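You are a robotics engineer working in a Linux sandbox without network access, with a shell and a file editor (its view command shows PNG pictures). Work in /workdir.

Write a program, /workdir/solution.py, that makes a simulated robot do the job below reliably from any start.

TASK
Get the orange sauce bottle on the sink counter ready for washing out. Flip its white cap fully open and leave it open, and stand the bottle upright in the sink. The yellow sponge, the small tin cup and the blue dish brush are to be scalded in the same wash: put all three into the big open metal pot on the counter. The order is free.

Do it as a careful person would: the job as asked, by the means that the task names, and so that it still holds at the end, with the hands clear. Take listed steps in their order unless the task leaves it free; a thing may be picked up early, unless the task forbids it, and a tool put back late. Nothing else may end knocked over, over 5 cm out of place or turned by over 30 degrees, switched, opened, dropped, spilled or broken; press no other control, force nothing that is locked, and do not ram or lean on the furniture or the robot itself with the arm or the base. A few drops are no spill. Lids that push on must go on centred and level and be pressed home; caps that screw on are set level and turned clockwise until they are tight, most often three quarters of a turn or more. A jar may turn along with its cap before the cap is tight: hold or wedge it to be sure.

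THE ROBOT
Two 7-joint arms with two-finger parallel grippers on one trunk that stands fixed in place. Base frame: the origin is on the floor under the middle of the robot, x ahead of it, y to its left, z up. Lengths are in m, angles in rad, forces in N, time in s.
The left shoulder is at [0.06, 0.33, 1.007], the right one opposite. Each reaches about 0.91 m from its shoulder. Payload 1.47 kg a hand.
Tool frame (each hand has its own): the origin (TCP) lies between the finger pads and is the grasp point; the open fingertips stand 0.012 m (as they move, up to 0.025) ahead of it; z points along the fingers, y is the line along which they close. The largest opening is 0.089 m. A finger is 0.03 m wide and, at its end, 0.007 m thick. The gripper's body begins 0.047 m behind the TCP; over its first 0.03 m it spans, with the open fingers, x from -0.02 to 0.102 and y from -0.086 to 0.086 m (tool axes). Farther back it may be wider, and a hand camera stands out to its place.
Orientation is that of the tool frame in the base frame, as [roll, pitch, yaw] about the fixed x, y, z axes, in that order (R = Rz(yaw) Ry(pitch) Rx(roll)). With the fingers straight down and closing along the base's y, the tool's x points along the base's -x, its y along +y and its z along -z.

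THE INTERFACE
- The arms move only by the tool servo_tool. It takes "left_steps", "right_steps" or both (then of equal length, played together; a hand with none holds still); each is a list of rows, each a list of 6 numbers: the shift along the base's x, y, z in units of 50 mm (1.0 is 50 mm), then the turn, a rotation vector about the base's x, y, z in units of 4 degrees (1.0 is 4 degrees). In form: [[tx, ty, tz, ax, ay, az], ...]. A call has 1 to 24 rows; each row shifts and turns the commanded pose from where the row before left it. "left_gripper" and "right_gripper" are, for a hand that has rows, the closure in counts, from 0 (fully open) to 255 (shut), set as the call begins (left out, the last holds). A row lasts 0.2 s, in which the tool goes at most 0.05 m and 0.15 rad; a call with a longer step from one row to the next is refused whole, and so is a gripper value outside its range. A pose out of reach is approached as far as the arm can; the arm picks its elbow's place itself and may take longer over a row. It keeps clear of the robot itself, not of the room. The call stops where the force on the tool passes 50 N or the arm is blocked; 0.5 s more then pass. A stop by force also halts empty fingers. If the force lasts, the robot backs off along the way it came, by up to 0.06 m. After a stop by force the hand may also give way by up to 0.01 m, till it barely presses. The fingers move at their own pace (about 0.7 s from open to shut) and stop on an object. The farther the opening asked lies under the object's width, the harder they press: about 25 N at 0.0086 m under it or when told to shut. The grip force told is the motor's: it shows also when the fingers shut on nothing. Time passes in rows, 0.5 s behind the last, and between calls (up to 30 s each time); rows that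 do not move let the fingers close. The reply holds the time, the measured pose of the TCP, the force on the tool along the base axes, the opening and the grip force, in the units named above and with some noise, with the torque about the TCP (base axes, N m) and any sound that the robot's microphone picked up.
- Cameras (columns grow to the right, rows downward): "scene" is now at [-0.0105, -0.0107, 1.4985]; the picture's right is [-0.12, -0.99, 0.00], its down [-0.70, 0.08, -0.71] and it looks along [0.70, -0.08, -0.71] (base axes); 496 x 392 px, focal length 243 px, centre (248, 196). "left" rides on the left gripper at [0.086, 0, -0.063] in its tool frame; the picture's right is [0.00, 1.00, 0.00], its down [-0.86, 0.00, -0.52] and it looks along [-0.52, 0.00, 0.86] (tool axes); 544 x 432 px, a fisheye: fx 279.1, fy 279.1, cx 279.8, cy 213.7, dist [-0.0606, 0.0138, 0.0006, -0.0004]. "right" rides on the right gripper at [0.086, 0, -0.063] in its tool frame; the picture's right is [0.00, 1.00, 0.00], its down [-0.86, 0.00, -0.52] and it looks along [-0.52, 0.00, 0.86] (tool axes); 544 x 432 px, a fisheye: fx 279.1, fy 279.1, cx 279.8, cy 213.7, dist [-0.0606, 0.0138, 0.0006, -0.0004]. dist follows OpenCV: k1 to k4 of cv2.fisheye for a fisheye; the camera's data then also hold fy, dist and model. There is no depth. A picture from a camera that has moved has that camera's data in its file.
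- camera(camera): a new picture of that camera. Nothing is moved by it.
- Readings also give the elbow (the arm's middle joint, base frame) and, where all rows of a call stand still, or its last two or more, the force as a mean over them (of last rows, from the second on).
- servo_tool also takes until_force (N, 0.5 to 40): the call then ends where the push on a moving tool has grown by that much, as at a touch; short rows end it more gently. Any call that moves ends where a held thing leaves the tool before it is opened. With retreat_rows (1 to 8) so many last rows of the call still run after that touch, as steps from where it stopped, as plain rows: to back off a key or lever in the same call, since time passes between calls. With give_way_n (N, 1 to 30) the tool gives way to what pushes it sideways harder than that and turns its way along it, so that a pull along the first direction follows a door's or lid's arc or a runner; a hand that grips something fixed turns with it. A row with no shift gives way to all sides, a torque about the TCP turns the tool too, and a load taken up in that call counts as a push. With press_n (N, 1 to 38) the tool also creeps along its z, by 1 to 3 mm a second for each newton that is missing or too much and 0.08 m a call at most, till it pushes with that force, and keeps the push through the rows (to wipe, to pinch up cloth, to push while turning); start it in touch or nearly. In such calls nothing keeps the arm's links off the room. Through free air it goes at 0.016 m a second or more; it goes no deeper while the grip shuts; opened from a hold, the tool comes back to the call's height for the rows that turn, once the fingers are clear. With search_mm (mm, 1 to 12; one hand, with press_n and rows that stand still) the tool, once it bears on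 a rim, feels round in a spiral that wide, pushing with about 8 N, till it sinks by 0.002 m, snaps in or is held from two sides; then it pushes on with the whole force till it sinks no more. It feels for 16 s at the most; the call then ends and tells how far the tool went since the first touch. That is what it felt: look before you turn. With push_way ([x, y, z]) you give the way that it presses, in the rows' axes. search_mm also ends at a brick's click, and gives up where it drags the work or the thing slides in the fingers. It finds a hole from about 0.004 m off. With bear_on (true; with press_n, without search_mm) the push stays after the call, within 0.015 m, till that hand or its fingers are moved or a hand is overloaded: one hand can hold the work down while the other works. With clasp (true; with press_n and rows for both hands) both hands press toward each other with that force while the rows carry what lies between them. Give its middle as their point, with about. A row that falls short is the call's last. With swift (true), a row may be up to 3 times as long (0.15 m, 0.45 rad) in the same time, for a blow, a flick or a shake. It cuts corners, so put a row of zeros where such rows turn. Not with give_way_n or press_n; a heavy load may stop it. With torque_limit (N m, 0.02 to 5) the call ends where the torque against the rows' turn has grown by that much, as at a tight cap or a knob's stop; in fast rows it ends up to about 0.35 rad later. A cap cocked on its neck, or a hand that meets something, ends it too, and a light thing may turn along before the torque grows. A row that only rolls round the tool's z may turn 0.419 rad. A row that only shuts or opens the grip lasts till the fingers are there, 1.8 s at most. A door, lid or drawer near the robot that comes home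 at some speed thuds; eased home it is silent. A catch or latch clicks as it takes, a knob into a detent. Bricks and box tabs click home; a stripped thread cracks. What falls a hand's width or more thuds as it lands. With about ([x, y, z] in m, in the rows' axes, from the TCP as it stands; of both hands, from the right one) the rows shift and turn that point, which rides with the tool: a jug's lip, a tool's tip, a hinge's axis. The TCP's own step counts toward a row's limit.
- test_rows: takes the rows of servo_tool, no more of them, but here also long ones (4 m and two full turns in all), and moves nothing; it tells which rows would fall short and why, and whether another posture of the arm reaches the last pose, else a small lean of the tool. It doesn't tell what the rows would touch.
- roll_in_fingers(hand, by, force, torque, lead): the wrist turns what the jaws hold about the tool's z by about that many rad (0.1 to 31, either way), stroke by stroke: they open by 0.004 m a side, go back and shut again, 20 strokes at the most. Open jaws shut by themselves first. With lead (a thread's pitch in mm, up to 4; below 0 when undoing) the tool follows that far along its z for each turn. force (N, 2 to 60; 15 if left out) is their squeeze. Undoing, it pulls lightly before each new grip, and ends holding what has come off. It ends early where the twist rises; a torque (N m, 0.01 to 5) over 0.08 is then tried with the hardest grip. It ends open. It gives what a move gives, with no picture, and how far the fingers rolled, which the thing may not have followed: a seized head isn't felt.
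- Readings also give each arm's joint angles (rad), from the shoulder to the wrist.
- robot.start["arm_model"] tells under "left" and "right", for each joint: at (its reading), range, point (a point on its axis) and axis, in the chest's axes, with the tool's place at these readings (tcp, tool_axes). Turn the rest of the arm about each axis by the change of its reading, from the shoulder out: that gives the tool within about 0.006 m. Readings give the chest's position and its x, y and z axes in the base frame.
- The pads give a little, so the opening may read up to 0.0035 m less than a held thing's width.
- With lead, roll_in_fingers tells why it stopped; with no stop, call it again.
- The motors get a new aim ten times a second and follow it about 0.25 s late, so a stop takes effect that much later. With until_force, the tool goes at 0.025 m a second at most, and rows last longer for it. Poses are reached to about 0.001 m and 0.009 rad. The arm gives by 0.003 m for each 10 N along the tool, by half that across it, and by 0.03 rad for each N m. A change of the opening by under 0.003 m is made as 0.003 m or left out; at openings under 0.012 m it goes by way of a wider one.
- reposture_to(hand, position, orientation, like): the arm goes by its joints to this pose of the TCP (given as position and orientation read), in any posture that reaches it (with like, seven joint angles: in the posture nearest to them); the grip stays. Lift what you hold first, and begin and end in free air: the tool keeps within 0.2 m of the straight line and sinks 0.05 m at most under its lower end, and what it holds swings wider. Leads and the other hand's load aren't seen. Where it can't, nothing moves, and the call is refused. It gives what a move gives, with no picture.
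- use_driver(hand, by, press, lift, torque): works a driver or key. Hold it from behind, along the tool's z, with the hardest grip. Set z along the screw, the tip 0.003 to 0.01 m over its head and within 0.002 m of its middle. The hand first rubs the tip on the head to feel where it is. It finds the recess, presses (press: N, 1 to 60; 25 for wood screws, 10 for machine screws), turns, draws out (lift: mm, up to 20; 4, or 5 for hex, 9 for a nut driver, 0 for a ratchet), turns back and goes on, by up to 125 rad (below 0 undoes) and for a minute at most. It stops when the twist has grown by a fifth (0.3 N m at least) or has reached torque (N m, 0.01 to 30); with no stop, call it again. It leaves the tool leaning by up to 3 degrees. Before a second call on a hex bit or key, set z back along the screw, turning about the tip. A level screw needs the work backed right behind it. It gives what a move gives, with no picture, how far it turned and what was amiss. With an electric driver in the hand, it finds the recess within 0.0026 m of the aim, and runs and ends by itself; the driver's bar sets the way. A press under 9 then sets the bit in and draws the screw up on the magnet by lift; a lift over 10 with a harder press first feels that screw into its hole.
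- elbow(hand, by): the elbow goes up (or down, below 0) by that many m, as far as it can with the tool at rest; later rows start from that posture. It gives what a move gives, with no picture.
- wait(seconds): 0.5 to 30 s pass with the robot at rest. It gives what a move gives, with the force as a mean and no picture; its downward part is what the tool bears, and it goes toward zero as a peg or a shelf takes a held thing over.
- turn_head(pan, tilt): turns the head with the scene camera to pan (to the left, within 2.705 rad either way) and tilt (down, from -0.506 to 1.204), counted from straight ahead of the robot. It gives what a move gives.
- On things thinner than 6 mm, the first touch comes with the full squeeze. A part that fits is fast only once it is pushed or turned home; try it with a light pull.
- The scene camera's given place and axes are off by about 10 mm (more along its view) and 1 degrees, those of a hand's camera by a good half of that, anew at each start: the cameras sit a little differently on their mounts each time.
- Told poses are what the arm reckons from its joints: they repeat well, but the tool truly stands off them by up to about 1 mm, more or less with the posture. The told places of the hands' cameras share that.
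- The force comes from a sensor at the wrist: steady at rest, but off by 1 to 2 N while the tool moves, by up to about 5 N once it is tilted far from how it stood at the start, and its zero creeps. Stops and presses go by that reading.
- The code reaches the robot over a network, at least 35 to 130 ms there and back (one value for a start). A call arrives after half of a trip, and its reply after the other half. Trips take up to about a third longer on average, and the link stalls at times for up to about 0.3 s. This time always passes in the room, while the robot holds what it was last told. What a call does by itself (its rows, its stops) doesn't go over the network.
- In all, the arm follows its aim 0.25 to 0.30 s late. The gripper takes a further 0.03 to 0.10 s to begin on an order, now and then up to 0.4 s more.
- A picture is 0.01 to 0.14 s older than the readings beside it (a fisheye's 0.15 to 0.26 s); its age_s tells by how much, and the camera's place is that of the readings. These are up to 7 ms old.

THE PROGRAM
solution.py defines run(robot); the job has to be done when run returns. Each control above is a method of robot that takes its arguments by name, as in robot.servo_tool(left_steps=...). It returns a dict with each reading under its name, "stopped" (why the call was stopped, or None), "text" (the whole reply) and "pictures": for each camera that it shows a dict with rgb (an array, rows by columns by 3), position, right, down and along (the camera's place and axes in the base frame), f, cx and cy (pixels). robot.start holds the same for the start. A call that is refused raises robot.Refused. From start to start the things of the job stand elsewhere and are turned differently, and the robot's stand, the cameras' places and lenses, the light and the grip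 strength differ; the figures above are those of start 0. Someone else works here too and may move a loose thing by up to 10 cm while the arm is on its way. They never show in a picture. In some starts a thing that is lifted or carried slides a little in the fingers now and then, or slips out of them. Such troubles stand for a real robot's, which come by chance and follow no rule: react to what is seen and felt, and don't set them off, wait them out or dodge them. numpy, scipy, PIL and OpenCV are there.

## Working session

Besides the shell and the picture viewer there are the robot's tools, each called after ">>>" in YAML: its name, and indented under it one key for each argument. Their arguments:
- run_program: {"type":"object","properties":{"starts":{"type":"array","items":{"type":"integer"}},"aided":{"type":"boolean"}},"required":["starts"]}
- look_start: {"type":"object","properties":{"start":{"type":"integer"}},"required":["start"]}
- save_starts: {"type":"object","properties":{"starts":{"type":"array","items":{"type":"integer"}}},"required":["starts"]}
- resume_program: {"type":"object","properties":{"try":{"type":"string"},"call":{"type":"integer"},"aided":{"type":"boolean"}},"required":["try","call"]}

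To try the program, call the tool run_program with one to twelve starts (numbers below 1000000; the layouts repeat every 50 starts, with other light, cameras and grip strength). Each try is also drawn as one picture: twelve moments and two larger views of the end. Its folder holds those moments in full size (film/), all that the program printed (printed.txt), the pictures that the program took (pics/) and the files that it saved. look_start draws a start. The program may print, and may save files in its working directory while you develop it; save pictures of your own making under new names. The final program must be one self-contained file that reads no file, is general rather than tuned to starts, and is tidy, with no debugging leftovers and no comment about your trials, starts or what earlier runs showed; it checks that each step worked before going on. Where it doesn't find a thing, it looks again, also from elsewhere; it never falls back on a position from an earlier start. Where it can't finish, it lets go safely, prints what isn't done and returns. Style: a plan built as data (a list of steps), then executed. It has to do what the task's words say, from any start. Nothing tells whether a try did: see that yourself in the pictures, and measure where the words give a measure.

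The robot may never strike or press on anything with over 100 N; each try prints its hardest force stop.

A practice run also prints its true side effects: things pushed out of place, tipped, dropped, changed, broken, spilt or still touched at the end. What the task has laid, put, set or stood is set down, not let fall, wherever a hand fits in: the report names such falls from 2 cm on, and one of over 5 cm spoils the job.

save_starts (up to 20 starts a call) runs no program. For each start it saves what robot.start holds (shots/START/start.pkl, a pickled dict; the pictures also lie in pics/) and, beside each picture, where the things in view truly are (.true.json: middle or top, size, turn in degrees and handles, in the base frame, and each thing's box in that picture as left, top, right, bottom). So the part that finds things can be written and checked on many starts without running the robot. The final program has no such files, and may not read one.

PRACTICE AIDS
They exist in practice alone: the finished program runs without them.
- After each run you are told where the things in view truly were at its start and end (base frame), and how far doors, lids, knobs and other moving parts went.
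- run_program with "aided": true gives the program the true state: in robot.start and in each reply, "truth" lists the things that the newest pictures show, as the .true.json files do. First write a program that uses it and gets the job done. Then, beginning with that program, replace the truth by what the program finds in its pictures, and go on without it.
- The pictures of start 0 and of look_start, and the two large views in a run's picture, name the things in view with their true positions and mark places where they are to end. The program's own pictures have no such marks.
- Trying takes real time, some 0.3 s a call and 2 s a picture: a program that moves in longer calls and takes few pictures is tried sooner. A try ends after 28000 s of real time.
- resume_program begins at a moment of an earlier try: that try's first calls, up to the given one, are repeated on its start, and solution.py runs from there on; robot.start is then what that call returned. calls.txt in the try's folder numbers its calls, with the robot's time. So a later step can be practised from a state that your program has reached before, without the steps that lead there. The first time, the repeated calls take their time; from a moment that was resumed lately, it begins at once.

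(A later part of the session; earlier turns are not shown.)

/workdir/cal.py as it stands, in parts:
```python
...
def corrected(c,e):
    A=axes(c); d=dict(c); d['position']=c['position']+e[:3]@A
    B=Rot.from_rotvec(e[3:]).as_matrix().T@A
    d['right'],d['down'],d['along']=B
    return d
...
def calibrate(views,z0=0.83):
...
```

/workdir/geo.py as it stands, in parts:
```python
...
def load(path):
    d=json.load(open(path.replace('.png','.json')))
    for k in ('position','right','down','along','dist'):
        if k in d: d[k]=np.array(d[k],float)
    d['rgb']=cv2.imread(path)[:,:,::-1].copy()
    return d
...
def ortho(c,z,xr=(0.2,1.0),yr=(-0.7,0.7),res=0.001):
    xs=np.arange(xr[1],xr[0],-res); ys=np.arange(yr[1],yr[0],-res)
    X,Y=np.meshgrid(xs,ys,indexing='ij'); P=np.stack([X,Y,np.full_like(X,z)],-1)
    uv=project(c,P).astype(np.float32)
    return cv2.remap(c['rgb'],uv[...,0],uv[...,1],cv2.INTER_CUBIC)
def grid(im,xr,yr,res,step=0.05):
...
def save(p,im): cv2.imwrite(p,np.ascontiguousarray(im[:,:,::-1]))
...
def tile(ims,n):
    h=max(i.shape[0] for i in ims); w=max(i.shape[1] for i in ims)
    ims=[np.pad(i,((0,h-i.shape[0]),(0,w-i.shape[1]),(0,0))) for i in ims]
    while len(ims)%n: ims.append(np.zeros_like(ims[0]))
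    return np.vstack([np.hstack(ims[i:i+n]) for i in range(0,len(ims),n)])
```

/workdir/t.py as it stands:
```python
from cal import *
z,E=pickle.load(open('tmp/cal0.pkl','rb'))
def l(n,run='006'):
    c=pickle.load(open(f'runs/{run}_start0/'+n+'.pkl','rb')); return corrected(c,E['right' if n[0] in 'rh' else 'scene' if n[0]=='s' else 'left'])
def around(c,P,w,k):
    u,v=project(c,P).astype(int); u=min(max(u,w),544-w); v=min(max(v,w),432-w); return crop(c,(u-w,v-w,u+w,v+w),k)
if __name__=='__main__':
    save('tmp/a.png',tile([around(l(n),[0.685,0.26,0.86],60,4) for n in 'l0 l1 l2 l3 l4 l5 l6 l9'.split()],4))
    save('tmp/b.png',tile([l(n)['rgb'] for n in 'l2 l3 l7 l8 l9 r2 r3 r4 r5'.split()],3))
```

```bash
cd /workdir; ls; cat geo.py; cat xlib.py; cat x1.py
```

```text
cal.py
geo.py
kin.py
m.py
m2.py
m3.py
m4.py
pics
runs
shots
solution.py
start0
t.py
tmp
v.py
x1.py
xlib.py
import numpy as np, cv2, pickle, json, glob
def load(path):
    d=json.load(open(path.replace('.png','.json')))
    for k in ('position','right','down','along','dist'):
        if k in d: d[k]=np.array(d[k],float)
    d['rgb']=cv2.imread(path)[:,:,::-1].copy()
    return d
def start(s): return pickle.load(open(f'shots/{s}/start.pkl','rb'))
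def axes(c): return np.array([c['right'],c['down'],c['along']],float)
def project(c,P):
    P=np.asarray(P,float); q=(P-c['position'])@axes(c).T
    if c.get('model')=='fisheye':
        r=np.hypot(q[...,0],q[...,1])+1e-12; t=np.arctan2(r,q[...,2]); k=c['dist']; t2=t*t
        td=t*(1+t2*(k[0]+t2*(k[1]+t2*(k[2]+t2*k[3]))))
        return np.stack([c['cx']+c['f']*td*q[...,0]/r,c['cy']+c['fy']*td*q[...,1]/r],-1)
    return np.stack([c['cx']+c['f']*q[...,0]/q[...,2],c['cy']+c['f']*q[...,1]/q[...,2]],-1)
def ray(c,uv):
    uv=np.asarray(uv,float); x=(uv[...,0]-c['cx'])/c['f']; y=(uv[...,1]-c['cy'])/c.get('fy',c['f'])
    if c.get('model')=='fisheye':
        td=np.hypot(x,y)+1e-12; t=td.copy(); k=c['dist']
        for _ in range(12):
            t2=t*t; t=td/(1+t2*(k[0]+t2*(k[1]+t2*(k[2]+t2*k[3]))))
        d=np.stack([np.sin(t)*x/td,np.sin(t)*y/td,np.cos(t)],-1)
    else:
        d=np.stack([x,y,np.ones_like(x)],-1); d/=np.linalg.norm(d,axis=-1,keepdims=True)
    return d@axes(c)
def onz(c,uv,z):
    d=ray(c,uv); t=(z-c['position'][2])/d[...,2]; return c['position']+d*t[...,None]
def tri(obs):
    A=np.zeros((3,3)); b=np.zeros(3)
    for c,uv in obs:
        d=ray(c,uv); M=np.eye(3)-np.outer(d,d); A+=M; b+=M@c['position']
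    P=np.linalg.solve(A,b)
    return P,[np.round(project(c,P)-uv,1).tolist() for c,uv in obs]
def ortho(c,z,xr=(0.2,1.0),yr=(-0.7,0.7),res=0.001):
    xs=np.arange(xr[1],xr[0],-res); ys=np.arange(yr[1],yr[0],-res)
    X,Y=np.meshgrid(xs,ys,indexing='ij'); P=np.stack([X,Y,np.full_like(X,z)],-1)
    uv=project(c,P).astype(np.float32)
    return cv2.remap(c['rgb'],uv[...,0],uv[...,1],cv2.INTER_CUBIC)
def grid(im,xr,yr,res,step=0.05):
    im=im.copy()
    for x in np.arange(np.ceil(xr[0]/step)*step,xr[1],step):
        r=int(round((xr[1]-x)/res)); cv2.line(im,(0,r),(12,r),(0,255,0),1); cv2.putText(im,f'{x:.2f}',(14,r+4),0,0.4,(0,255,0),1)
        for y in np.arange(np.ceil(yr[0]/step)*step,yr[1],step):
            cv2.circle(im,(int(round((yr[1]-y)/res)),r),1,(0,255,0),-1)
    for y in np.arange(np.ceil(yr[0]/step)*step,yr[1],step):
        c=int(round((yr[1]-y)/res)); cv2.putText(im,f'{y:.2f}',(c-15,12),0,0.4,(0,255,0),1)
    return im
def save(p,im): cv2.imwrite(p,np.ascontiguousarray(im[:,:,::-1]))
def crop(c,box,k=4):
    x0,y0,x1,y1=box; im=cv2.resize(c['rgb'][y0:y1,x0:x1],None,fx=k,fy=k,interpolation=cv2.INTER_CUBIC)
    st=20 if k<6 else 10
    for x in range((x0//st+1)*st,x1,st): cv2.putText(im,str(x),(int((x-x0+.5)*k)-12,12),0,0.4,(0,255,0),1); cv2.line(im,(int((x-x0+.5)*k),14),(int((x-x0+.5)*k),22),(0,255,0),1)
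    for y in range((y0//st+1)*st,y1,st): cv2.putText(im,str(y),(0,int((y-y0+.5)*k)+4),0,0.4,(0,255,0),1); cv2.line(im,(26,int((y-y0+.5)*k)),(34,int((y-y0+.5)*k)),(0,255,0),1)
    return im
def tile(ims,n):
    h=max(i.shape[0] for i in ims); w=max(i.shape[1] for i in ims)
    ims=[np.pad(i,((0,h-i.shape[0]),(0,w-i.shape[1]),(0,0))) for i in ims]
    while len(ims)%n: ims.append(np.zeros_like(ims[0]))
    return np.vstack([np.hstack(ims[i:i+n]) for i in range(0,len(ims),n)])
import numpy as np, pickle
from scipy.spatial.transform import Rotation as Rot
def frame(z, x):
    z=np.array(z,float); z/=np.linalg.norm(z); x=np.array(x,float); x-=z*(x@z); x/=np.linalg.norm(x)
    return np.column_stack([x,np.cross(z,x),z])
def Rz(a): return Rot.from_rotvec([0,0,a]).as_matrix()
def tool(az, tilt, roll=0):
    "fingers lean from straight down by tilt toward azimuth az"
    base=np.diag([-1.,1,-1])
    return Rz(np.radians(az))@Rot.from_rotvec([0,-np.radians(tilt),0]).as_matrix()@base@Rz(np.radians(roll))
CAM_P=np.array([0.086,0,-0.063]); CAM_D=np.array([-0.5173,0,0.8558])
def aim(target,dist,R):
    "TCP position so that the camera looks at target from dist"
    return np.array(target)-R@CAM_D*dist-R@CAM_P
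class Bot:
    def __init__(s,robot):
        s.r=robot; s.last=robot.start; s.n=0; s.log=[]
    def pose(s,h):
        return np.array(s.last[h+'_position']),Rot.from_euler('xyz',s.last[h+'_orientation']).as_matrix()
    def rows(s,h,p,R=None,v=0.045,w=0.14,n=None):
        p0,R0=s.pose(h); R=R0 if R is None else R
        d=np.array(p)-p0; rv=Rot.from_matrix(R@R0.T).as_rotvec()
        n=n or max(1,int(np.ceil(max(np.linalg.norm(d)/v,np.linalg.norm(rv)/w))))
        return [list(d/n/0.05)+list(np.degrees(rv)/n/4)]*n
    def move(s,h,p,R=None,v=0.045,w=0.14,grip=None,quiet=False,**kw):
        rows=s.rows(h,p,R,v,w)
        if grip is not None: kw[h+'_gripper']=grip
        for i in range(0,len(rows),24):
            s.last=s.r.servo_tool(**{h+'_steps':rows[i:i+24]},**kw)
            if s.last['stopped']: break
        p1,R1=s.pose(h)
        if not quiet: print(h,'move',np.round(p,3),'err',np.round(p1-p,4),'rot',0 if R is None else round(np.degrees(Rot.from_matrix(R@R1.T).magnitude()),1),'F',s.last[h+'_wrist_force'],'w',s.last[h+'_width'],'stop',s.last['stopped'],'q',s.last[h+'_joint angles'])
        return s.last
    def grip(s,h,c,n=1):
        s.last=s.r.servo_tool(**{h+'_steps':[[0]*6]*n,h+'_gripper':c})
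        print(h,'grip',c,'w',s.last[h+'_width'],'f',s.last[h+'_grasp_force'],'F',s.last[h+'_wrist_force'],s.last['stopped'])
        return s.last
    def snap(s,cam,name=None):
        s.last=s.r.wait(seconds=0.5)
        c=s.r.camera(camera=cam)['pictures'][cam]
        if cam!='scene': c['tool']=s.pose(cam)
        s.n+=1
        if name: pickle.dump(c,open(name+'.pkl','wb'))
        return c
from scipy.optimize import least_squares
def rod(a,t):
    K=np.array([[0,-a[2],a[1]],[a[2],0,-a[0]],[-a[1],a[0],0]]); return np.eye(3)+np.sin(t)*K+(1-np.cos(t))*K@K
def fk(m,q):
    R=np.eye(3); t=np.zeros(3); CH=np.array([0,0,1.007])
    for i in range(7):
        p=np.array(m['point'][i]); a=np.array(m['axis'][i]); a=a/np.linalg.norm(a)
        Ri=rod(a,q[i]-m['at'][i]); t=t+R@(p-Ri@p); R=R@Ri
    return R@np.array(m['tcp'])+t+CH, R@np.array(m['tool_axes']).T
def ik(m,p,R):
    rg=np.array(m['range']); best=None
    d=np.array(p)-m['point'][0]; q1=np.arctan2(d[1],d[0])*np.sign(m['axis'][0][2])
    for q7 in (0,-2,2):
      for q6 in (1.2,-0.3):
        q0=np.array([q1,0.2,0,1.7,0,q6,q7])
        def f(q):
            P,Q=fk(m,q); return np.r_[P-p,0.3*Rot.from_matrix(Q@R.T).as_rotvec(),0.004*q[2],0.001*q[4]]
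        s=least_squares(f,q0,bounds=(rg[:,0]+.1,rg[:,1]-.1))
        if best is None or s.cost<best.cost: best=s
    return best.x,np.linalg.norm(best.fun[:6])
def jump(s,h,p,R):
    q,e=ik(MODEL[h],np.array(p,float),R)
    t=s.last['clock']
    s.last=s.r.reposture_to(hand=h,position=[float(v) for v in p],orientation=Rot.from_matrix(R).as_euler('xyz').tolist(),like=q.tolist())
    print(h,'jump',np.round(p,3),'ik',np.round(q,2),round(e,4),'got',s.last[h+'_joint angles'],np.round(s.pose(h)[0]-p,4),s.last['stopped'],round(s.last['clock']-t,1))
Bot.jump=jump
def U(az): return np.array([np.cos(np.radians(az)),np.sin(np.radians(az)),0])
Z=np.array([0,0,1.])
MODEL={'left': {'at': [0.76637, -0.26791, -0.04032, 1.30481, -0.01274, 2.10522, -2.42217], 'range': [[-3.05433, 3.05433], [-2.02458, 2.05949], [-3.05433, 3.05433], [-0.05236, 3.15905], [-3.05433, 3.05433], [-1.65806, 3.10669], [-3.05433, 3.05433]], 'point': [[0.06, 0.33, 0.0], [0.06, 0.33, 0.0], [0.0041, 0.3838, 0.2825], [0.042, 0.3503, 0.2964], [0.2345, 0.1823, 0.5374], [0.2345, 0.1823, 0.5374], [0.2915, 0.1322, 0.4404]], 'axis': [[0.0, 0.0, -1.0], [0.6936, 0.7204, 0.0], [0.1907, -0.1837, -0.9643], [0.665, 0.7468, -0.0107], [-0.6466, 0.5684, -0.5088], [0.6602, 0.7511, 0.0002], [0.0003, -0.0005, 1.0]], 'slides': [False, False, False, False, False, False, False], 'tcp': [0.2915, 0.1323, 0.2906], 'tool_axes': [[-1.0, 0.0016, 0.0003], [0.0016, 1.0, 0.0005], [-0.0003, 0.0005, -1.0]]}, 'right': {'at': [0.73094, -0.28082, 0.00332, 1.41721, 0.00052, 2.00573, -2.40716], 'range': [[-3.05433, 3.05433], [-2.02458, 2.05949], [-3.05433, 3.05433], [-0.05236, 3.15905], [-3.05433, 3.05433], [-1.65806, 3.10669], [-3.05433, 3.05433]], 'point': [[0.06, -0.33, 0.0], [0.06, -0.33, 0.0], [-0.0005, -0.3842, 0.2815], [0.037, -0.3504, 0.2961], [0.2433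, -0.1639, 0.5105], [0.2433, -0.1639, 0.5105], [0.2997, -0.1131, 0.4135]], 'axis': [[0.0, 0.0, 1.0], [-0.6676, 0.7445, 0.0], [-0.2063, -0.185, 0.9608], [-0.67, 0.7423, -0.0009], [0.6731, 0.6081, 0.4209], [-0.6702, 0.7422, -0.0004], [-0.0001, -0.0007, -1.0]], 'slides': [False, False, False, False, False, False, False], 'tcp': [0.2996, -0.1132, 0.2637], 'tool_axes': [[-1.0, -0.0001, 0.0001], [-0.0001, 1.0, -0.0007], [-0.0001, -0.0007, -1.0]]}}
def run(robot):
    b=Bot(robot)
    robot.turn_head(pan=0.0,tilt=0.8)
    b.jump('left',[0.36,0.42,1.15],tool(0,31,180))
    b.jump('right',[0.36,-0.25,1.15],tool(0,31,180))
    b.snap('scene','s0'); b.snap('right','r0')
    b.move('left',[0.60,0.42,1.12],tool(0,31,180)); b.snap('left','l0')
    b.move('left',[0.50,0.30,1.13],tool(0,10,100)); b.snap('left','l1')
    b.move('left',[0.50,0.30,1.13],tool(0,10,180))
    b.move('left',[0.55,0.15,1.13],tool(-20,10,270)); b.snap('left','l2')
    b.move('left',[0.50,0.05,1.15],tool(-25,60,180)); b.snap('left','l3')
    b.move('left',[0.36,0.42,1.15],tool(0,31,180))
    b.move('right',[0.58,-0.22,1.10],tool(0,31,180)); b.snap('right','r1')
    b.move('right',[0.48,-0.15,1.10],tool(20,10,270)); b.snap('right','r2')
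    b.move('right',[0.48,-0.25,1.10],tool(0,10,180))
    b.move('right',[0.48,-0.22,1.10],tool(0,10,100)); b.snap('right','r3')
```

```bash
cd /workdir; cat cal.py; cat m.py; cat v.py; cat kin.py; ls runs; ls runs/011_start0
```

```text
from geo import *
from scipy.optimize import least_squares
from scipy.spatial.transform import Rotation as Rot
import time
def corrected(c,e):
    A=axes(c); d=dict(c); d['position']=c['position']+e[:3]@A
    B=Rot.from_rotvec(e[3:]).as_matrix().T@A
    d['right'],d['down'],d['along']=B
    return d
XR=(0.35,1.0);YR=(-0.62,0.66);RES=0.0012
def feats(c,z):
    im=ortho(c,z,XR,YR,RES); g=cv2.cvtColor(im,cv2.COLOR_RGB2GRAY)
    g=cv2.createCLAHE(3.0,(6,6)).apply(g)
    kp,de=cv2.SIFT_create(3000,contrastThreshold=0.02).detectAndCompute(g,None)
    pt=np.array([k.pt for k in kp]); P=np.c_[XR[1]-pt[:,1]*RES,YR[1]-pt[:,0]*RES,np.full(len(pt),z)]
    return P,project(c,P),de
def calibrate(views,z0=0.83):
    F=[feats(c,z0) for n,c in views]; pairs=[]
    for i in range(len(views)):
        for j in range(i):
            near=(np.linalg.norm(F[i][0][:,None,:2]-F[j][0][None,:,:2],axis=2)<0.04).astype(np.uint8)
            ms=cv2.BFMatcher().knnMatch(F[i][2],F[j][2],2,mask=near)
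            g=np.array([(m[0].queryIdx,m[0].trainIdx) for m in ms if len(m)==2 and m[0].distance<0.65*m[1].distance])
            if len(g)>=10: pairs.append((i,j,F[i][1][g[:,0]],F[j][1][g[:,1]]))
    names=sorted({n for n,c in views})
    def res(x):
        cs=[corrected(c,x[1+6*names.index(n):7+6*names.index(n)]) for n,c in views]
        return np.concatenate([(onz(cs[i],a,x[0])-onz(cs[j],b,x[0]))[:,:2].ravel()/0.001 for i,j,a,b in pairs]+[x[1:]/np.tile([.006]*3+[.012]*3,len(names))])
    x=np.r_[z0,np.zeros(6*len(names))]
    for fs in (4,1,0.7): x=least_squares(res,x,loss='cauchy',f_scale=fs,x_scale=0.01).x
    r=res(x)[:-6*len(names)]; print('matches',len(r)//2,'median',np.median(abs(r)),'inl',np.mean(abs(r)<1.5))
    return x[0],{n:x[1+6*k:7+6*k] for k,n in enumerate(names)}
if __name__=='__main__':
    l4=lambda n: pickle.load(open('runs/004_start0/'+n+'.pkl','rb')); l5=lambda n: pickle.load(open('runs/005_start0/'+n+'.pkl','rb'))
    V=[('left',l4(n)) for n in 'l0 l1 c0 c1 c2 c5'.split()]+[('left',l5(n)) for n in 'a0 a1 a5 a6'.split()]+[('right',l4(n)) for n in 'r0 r1'.split()]+[('right',l5('h0')),('scene',l4('s0')),('right',start(0)['pictures']['right'])]
    t=time.time(); z,E=calibrate(V); print(z,{k:np.round(v*1000,1) for k,v in E.items()},time.time()-t)
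    pickle.dump((z,E),open('tmp/cal0.pkl','wb'))
    L=lambda n: corrected(l4(n),E['left'])
    print('cap',tri([(L('c0'),(269.5,250)),(L('c1'),(294.5,224.5)),(L('c2'),(298.5,212)),(L('c3'),(300,213.5)),(L('c4'),(293,224)),(L('c5'),(277.5,229))]))
    for sub in ([0,1,4,5,10,11],[0,3,4,5,10,11,13,14]):
        z,E=calibrate([V[i] for i in sub]); print(z,{k:np.round(v*1000,1) for k,v in E.items()})
from t import *
from scipy.optimize import minimize
from scipy.ndimage import map_coordinates
def prep(c,s=1.0):
    im=np.sqrt(c['rgb'].astype(np.float32)+4); im=cv2.GaussianBlur(im,(0,0),s)
    c['gx']=cv2.Sobel(im,-1,1,0)/8; c['gy']=cv2.Sobel(im,-1,0,1)/8; return c
def circle(x,y,z,r,n=72):
    a=np.arange(n)*2*np.pi/n; return np.c_[x+r*np.cos(a),y+r*np.sin(a),np.full(n,z)]
def outline(c,P,n=80):
    uv=project(c,P).astype(np.float32); h=cv2.convexHull(uv)[:,0]; h=np.vstack([h,h[:1]])
    s=np.r_[0,np.cumsum(np.linalg.norm(np.diff(h,axis=0),axis=1))]; t=np.arange(n)*s[-1]/n
    return np.c_[np.interp(t,s,h[:,0]),np.interp(t,s,h[:,1])]
def score(c,uv):
    t=np.roll(uv,-1,0)-np.roll(uv,1,0); t/=np.linalg.norm(t,axis=1)[:,None]
    g=np.array([map_coordinates(c['gx'][...,k],uv.T[::-1],order=1)*t[:,1]-map_coordinates(c['gy'][...,k],uv.T[::-1],order=1)*t[:,0] for k in range(3)])
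    return np.mean(np.sqrt(np.linalg.norm(g,axis=0)))
def draw(c,uv,box,k,im=None,col=(0,255,0)):
    im=crop(c,box,k) if im is None else im
    for p in uv: cv2.circle(im,tuple(np.round((p-box[:2]+.5)*k).astype(int)),1,col,-1)
    return im
def fit(f,x0,step):
    x0=np.array(x0,float)
    for _ in range(3):
        x0=minimize(lambda x:-f(x),x0,method='Nelder-Mead',options=dict(initial_simplex=np.vstack([x0,x0+np.diag(np.ones(len(x0))*step)]),xatol=5e-5)).x
    return x0
if __name__=='__main__':
    V=[prep(l(n)) for n in 'l0 l1 l2 l4 l6 l9'.split()]
    cup=lambda p: np.vstack([circle(p[0],p[1],0.83,p[2]),circle(p[0],p[1],0.83+p[3]-0.008,p[4]),circle(p[0],p[1],0.83+p[3],p[4]-0.008)])
    p=fit(lambda p:sum(score(c,outline(c,cup(p))) for c in V),[0.685,0.26,0.033,0.06,0.033],0.003); print('cup',p)
    ims=[]
    for c in V:
        uv=outline(c,cup(p)); u,v=uv.mean(0).astype(int); ims.append(draw(c,uv,np.array([u-60,v-60,u+60,v+60]),4))
    save('tmp/a.png',tile(ims,3))
    V=[prep(l(n)) for n in 'l0 l1 l5 l6 l9 s0'.split()]
    p=fit(lambda p:sum(score(c,project(c,circle(*p,120))) for c in V),[0.735,0.08,0.99,0.12],0.005); print('pot',p)
    save('tmp/b.png',tile([draw(c,np.vstack([project(c,circle(*p,60)),project(c,circle(p[0],p[1],0.83,p[3],60))]),np.array([0,0,544,432]),1) for c in V],3))
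    print('drain',tri([(l('r2'),(126,132)),(l('r4'),(233,217)),(l('r5'),(348,289)),(l('l6'),(131,221))]))
import sys
from geo import *
D=glob.glob(f'runs/{int(sys.argv[1]):03d}_*')[0]+'/'
n=int(sys.argv[2])
save('tmp/a.png',tile([pickle.load(open(D+k+'.pkl','rb'))['rgb'] for k in sys.argv[3:]],n))
import numpy as np, pickle
from scipy.spatial.transform import Rotation as Rot
from scipy.optimize import least_squares
M=pickle.load(open('/workdir/shots/0/start.pkl','rb'))['arm_model']; CH=np.array([0,0,1.007])
def rod(a,t):
    K=np.array([[0,-a[2],a[1]],[a[2],0,-a[0]],[-a[1],a[0],0]]); return np.eye(3)+np.sin(t)*K+(1-np.cos(t))*K@K
def fk(h,q):
    m=M[h]; R=np.eye(3); t=np.zeros(3); pts=[];axs=[]
    for i in range(7):
        p=np.array(m['point'][i]); a=np.array(m['axis'][i]); a=a/np.linalg.norm(a)
        pts.append(R@p+t+CH); axs.append(R@a)
        Ri=rod(a,q[i]-m['at'][i]); t=t+R@(p-Ri@p); R=R@Ri
    return R@np.array(m['tcp'])+t+CH, R@np.array(m['tool_axes']).T, np.array(pts), np.array(axs)
def ik(h,p,R,q0,w=0.002):
    rg=np.array(M[h]['range'])
    def f(q):
        P,Q,_,_=fk(h,q); return np.r_[P-p,0.3*Rot.from_matrix(Q@R.T).as_rotvec(),w*(q-q0)]
    s=least_squares(f,np.clip(q0,rg[:,0]+.03,rg[:,1]-.03),bounds=(rg[:,0]+.02,rg[:,1]-.02))
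    return s.x,np.linalg.norm(s.fun[:6])
001_start0
003_start0
004_start0
005_start0
006_start0
007_start0
008_start0
009_start0
010_start0
011_start0
011_start1
011_start10
011_start11
011_start2
011_start3
011_start4
011_start5
011_start6
011_start7
011_start8
011_start9
calls.txt
film
film.png
l0.pkl
l1.pkl
l2.pkl
l3.pkl
pics
printed.txt
r0.pkl
r1.pkl
r2.pkl
r3.pkl
s0.pkl
solution.py
```

```bash
cd /workdir; cat > v2.py <<'E'
import sys
from geo import *
def L(run,s,n): return pickle.load(open(f'runs/{run:03d}_start{s}/{n}.pkl','rb'))
if __name__=='__main__':
    for s in (1,2):
        save(f'tmp/sv{s}.png',tile([L(11,s,n)['rgb'] for n in 's0 r0 l0 l1 l2 l3 r1 r2 r3'.split()],3))
    save('tmp/a.png',tile([L(11,s,'s0')['rgb'] for s in range(12)],4))
E
python v2.py
```

```text
(no output)
```

View /workdir/tmp/sv1.png

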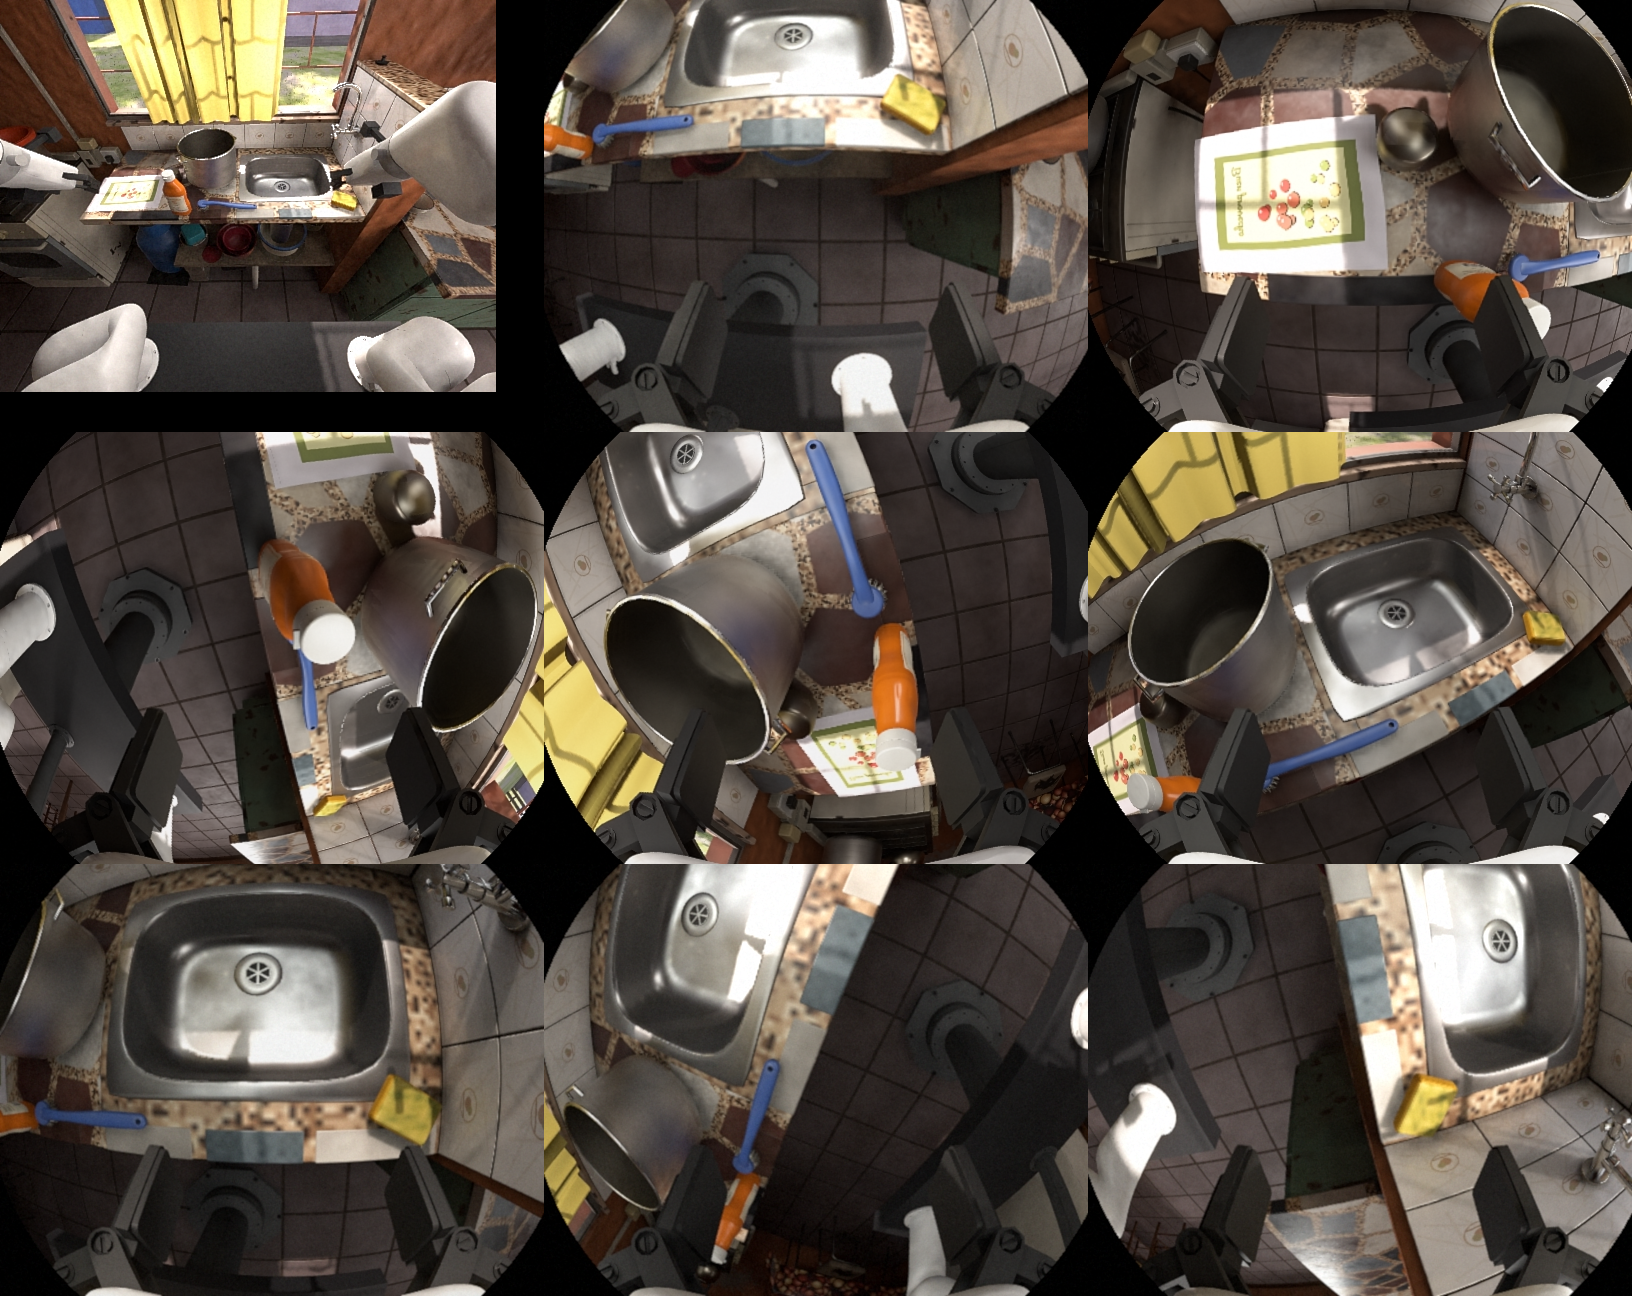

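View /workdir/tmp/a.png

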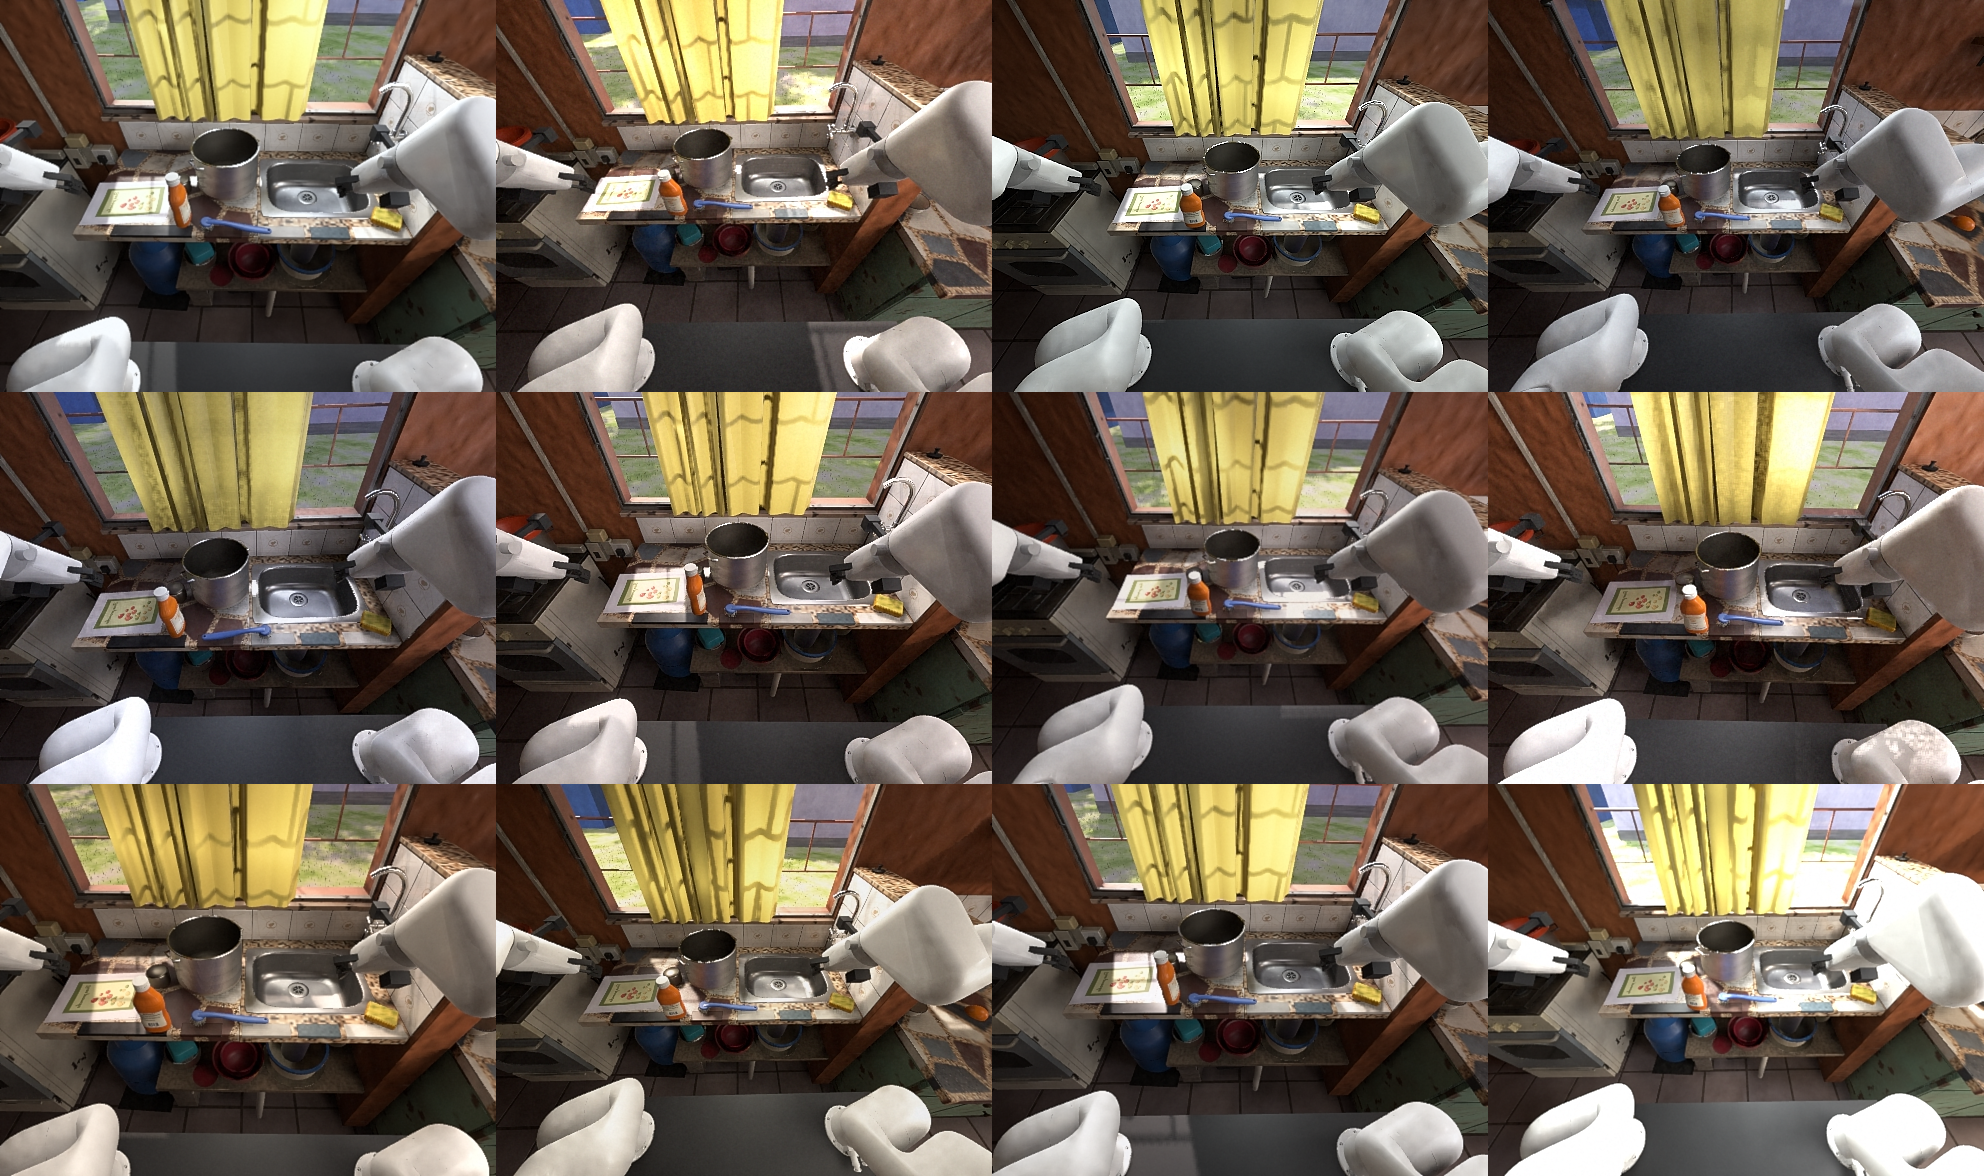

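```bash
cd /workdir; cat > c12.py <<'E'
from v2 import *
from cal import *
np.set_printoptions(suppress=True,linewidth=200)
out={}
for s in range(12):
    V=[('left',L(11,s,n)) for n in 'l0 l1 l2 l3'.split()]+[('right',L(11,s,n)) for n in 'r0 r1 r2 r3'.split()]+[('scene',L(11,s,'s0'))]
    t=time.time(); z,E=calibrate(V); print(s,round(z,4),{k:np.round(v*1000,1).tolist() for k,v in E.items()},round(time.time()-t))
    out[s]=(z,E)
pickle.dump(out,open('tmp/cal12.pkl','wb'))
E
python c12.py
```

```text
matches 4679 median 0.711745186362342 inl 0.7284676212865997
0 0.8313 {'left': [0.4, 4.9, -3.7, -1.8, 5.1, -6.8], 'right': [0.5, 7.3, 4.9, 10.5, 6.7, 2.3], 'scene': [0.3, -7.0, -17.7, 0.2, -0.5, -11.1]} 9
matches 4490 median 0.8116661445817797 inl 0.6677060133630289
1 0.8283 {'left': [-1.5, -0.2, 6.5, 0.2, 3.3, -1.9], 'right': [-1.9, -2.1, 4.6, 3.5, 0.4, -6.2], 'scene': [5.0, -0.5, 21.3, -11.5, -13.9, 12.5]} 10
matches 5085 median 0.7545817935530608 inl 0.6944936086529007
2 0.83 {'left': [-4.7, -0.6, -6.4, -1.4, 3.2, -0.7], 'right': [-1.7, 1.5, -2.8, -0.3, 3.9, 0.7], 'scene': [2.0, 6.5, -6.1, 20.2, 0.1, 3.6]} 10
matches 4524 median 0.8433670765772838 inl 0.6618037135278515
3 0.8314 {'left': [0.8, -3.6, 6.8, -10.6, 6.0, -1.0], 'right': [-0.2, 0.4, -8.5, 4.4, -8.3, 0.1], 'scene': [12.0, 4.1, -12.8, 16.5, 5.4, 8.5]} 10
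matches 4715 median 0.6449159552688877 inl 0.7375397667020148
4 0.8289 {'left': [0.2, -6.8, 7.6, 1.2, 8.1, 12.6], 'right': [3.8, 0.6, 3.4, 6.7, -4.5, -1.6], 'scene': [-2.3, 0.0, 7.6, -6.2, -14.7, 21.7]} 11
matches 5054 median 0.851562212330903 inl 0.6851009101701623
5 0.8277 {'left': [4.3, 1.6, -0.4, -8.1, -0.1, -5.9], 'right': [-3.9, -1.7, -13.6, 0.6, -6.7, -2.4], 'scene': [-3.4, 1.7, 1.1, -3.0, -2.6, -6.5]} 10
matches 4908 median 0.8330502522586603 inl 0.6921352893235534
6 0.8315 {'left': [2.6, -0.3, -4.4, 13.2, 4.2, -2.1], 'right': [10.1, -2.2, -4.0, 0.2, 1.0, 6.4], 'scene': [-7.3, 11.5, -4.4, 7.1, 10.7, -1.7]} 11
matches 5078 median 0.5729456122715304 inl 0.7439936983064198
7 0.83 {'left': [-0.3, 1.5, 1.1, -4.4, 1.5, 2.6], 'right': [0.9, -1.0, 2.8, 12.2, 3.5, -3.3], 'scene': [-2.1, -2.2, 20.8, -0.2, 2.0, -20.0]} 11
matches 4045 median 0.6695312447138474 inl 0.7257107540173053
8 0.8297 {'left': [6.5, 1.0, 6.1, -8.8, 3.8, -7.5], 'right': [3.8, -1.0, -2.9, 6.1, 7.9, 6.5], 'scene': [12.7, 5.5, -36.7, 11.1, -1.6, -10.3]} 7
matches 4177 median 0.8753345135134039 inl 0.6983480967201341
9 0.8315 {'left': [2.4, 1.9, -2.6, -0.9, -4.8, 2.5], 'right': [-5.8, 5.1, -4.2, -3.1, 14.1, -1.9], 'scene': [0.0, 4.9, 5.0, -2.1, 24.9, 6.7]} 7
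matches 3447 median 0.8015573742810034 inl 0.635915288656803
10 0.83 {'left': [-1.4, -2.2, 1.2, 8.4, 2.0, -0.8], 'right': [-0.1, -3.1, 0.1, -6.9, -5.0, -6.5], 'scene': [-0.8, 11.8, -0.2, -3.9, 25.7, 2.9]} 7
matches 3144 median 0.7079436169083603 inl 0.6889312977099237
11 0.83 {'left': [3.4, 2.8, 7.0, 3.7, -8.4, 3.1], 'right': [2.0, -0.6, 7.1, 1.3, -10.5, -4.7], 'scene': [-0.7, 3.6, 18.4, -1.0, 8.2, 7.6]} 6
```

```bash
cd /workdir; cat >> v2.py <<'E'
E
cat > d.py <<'E'
from v2 import *
from cal import corrected
np.set_printoptions(suppress=True,linewidth=200,precision=4)
CAL=pickle.load(open('tmp/cal12.pkl','rb'))
CAMS={'l':'left','r':'right','s':'scene'}
def V(s,n): return corrected(L(11,s,n),CAL[s][1][CAMS[n[0]]])
E
cat > e1.py <<'E'
from d import *
ims=[]
for s in range(12):
    a=ortho(V(s,'l0'),0.83,(0.35,1.05),(0.0,0.70),0.002); b=ortho(V(s,'r1'),0.83,(0.35,1.05),(-0.70,0.0),0.002)
    ims.append(grid(np.hstack([a,b]),(0.35,1.05),(-0.7,0.7),0.002,0.1))
save('tmp/a.png',tile(ims,3))
E
python e1.py
```

```text
(no output)
```

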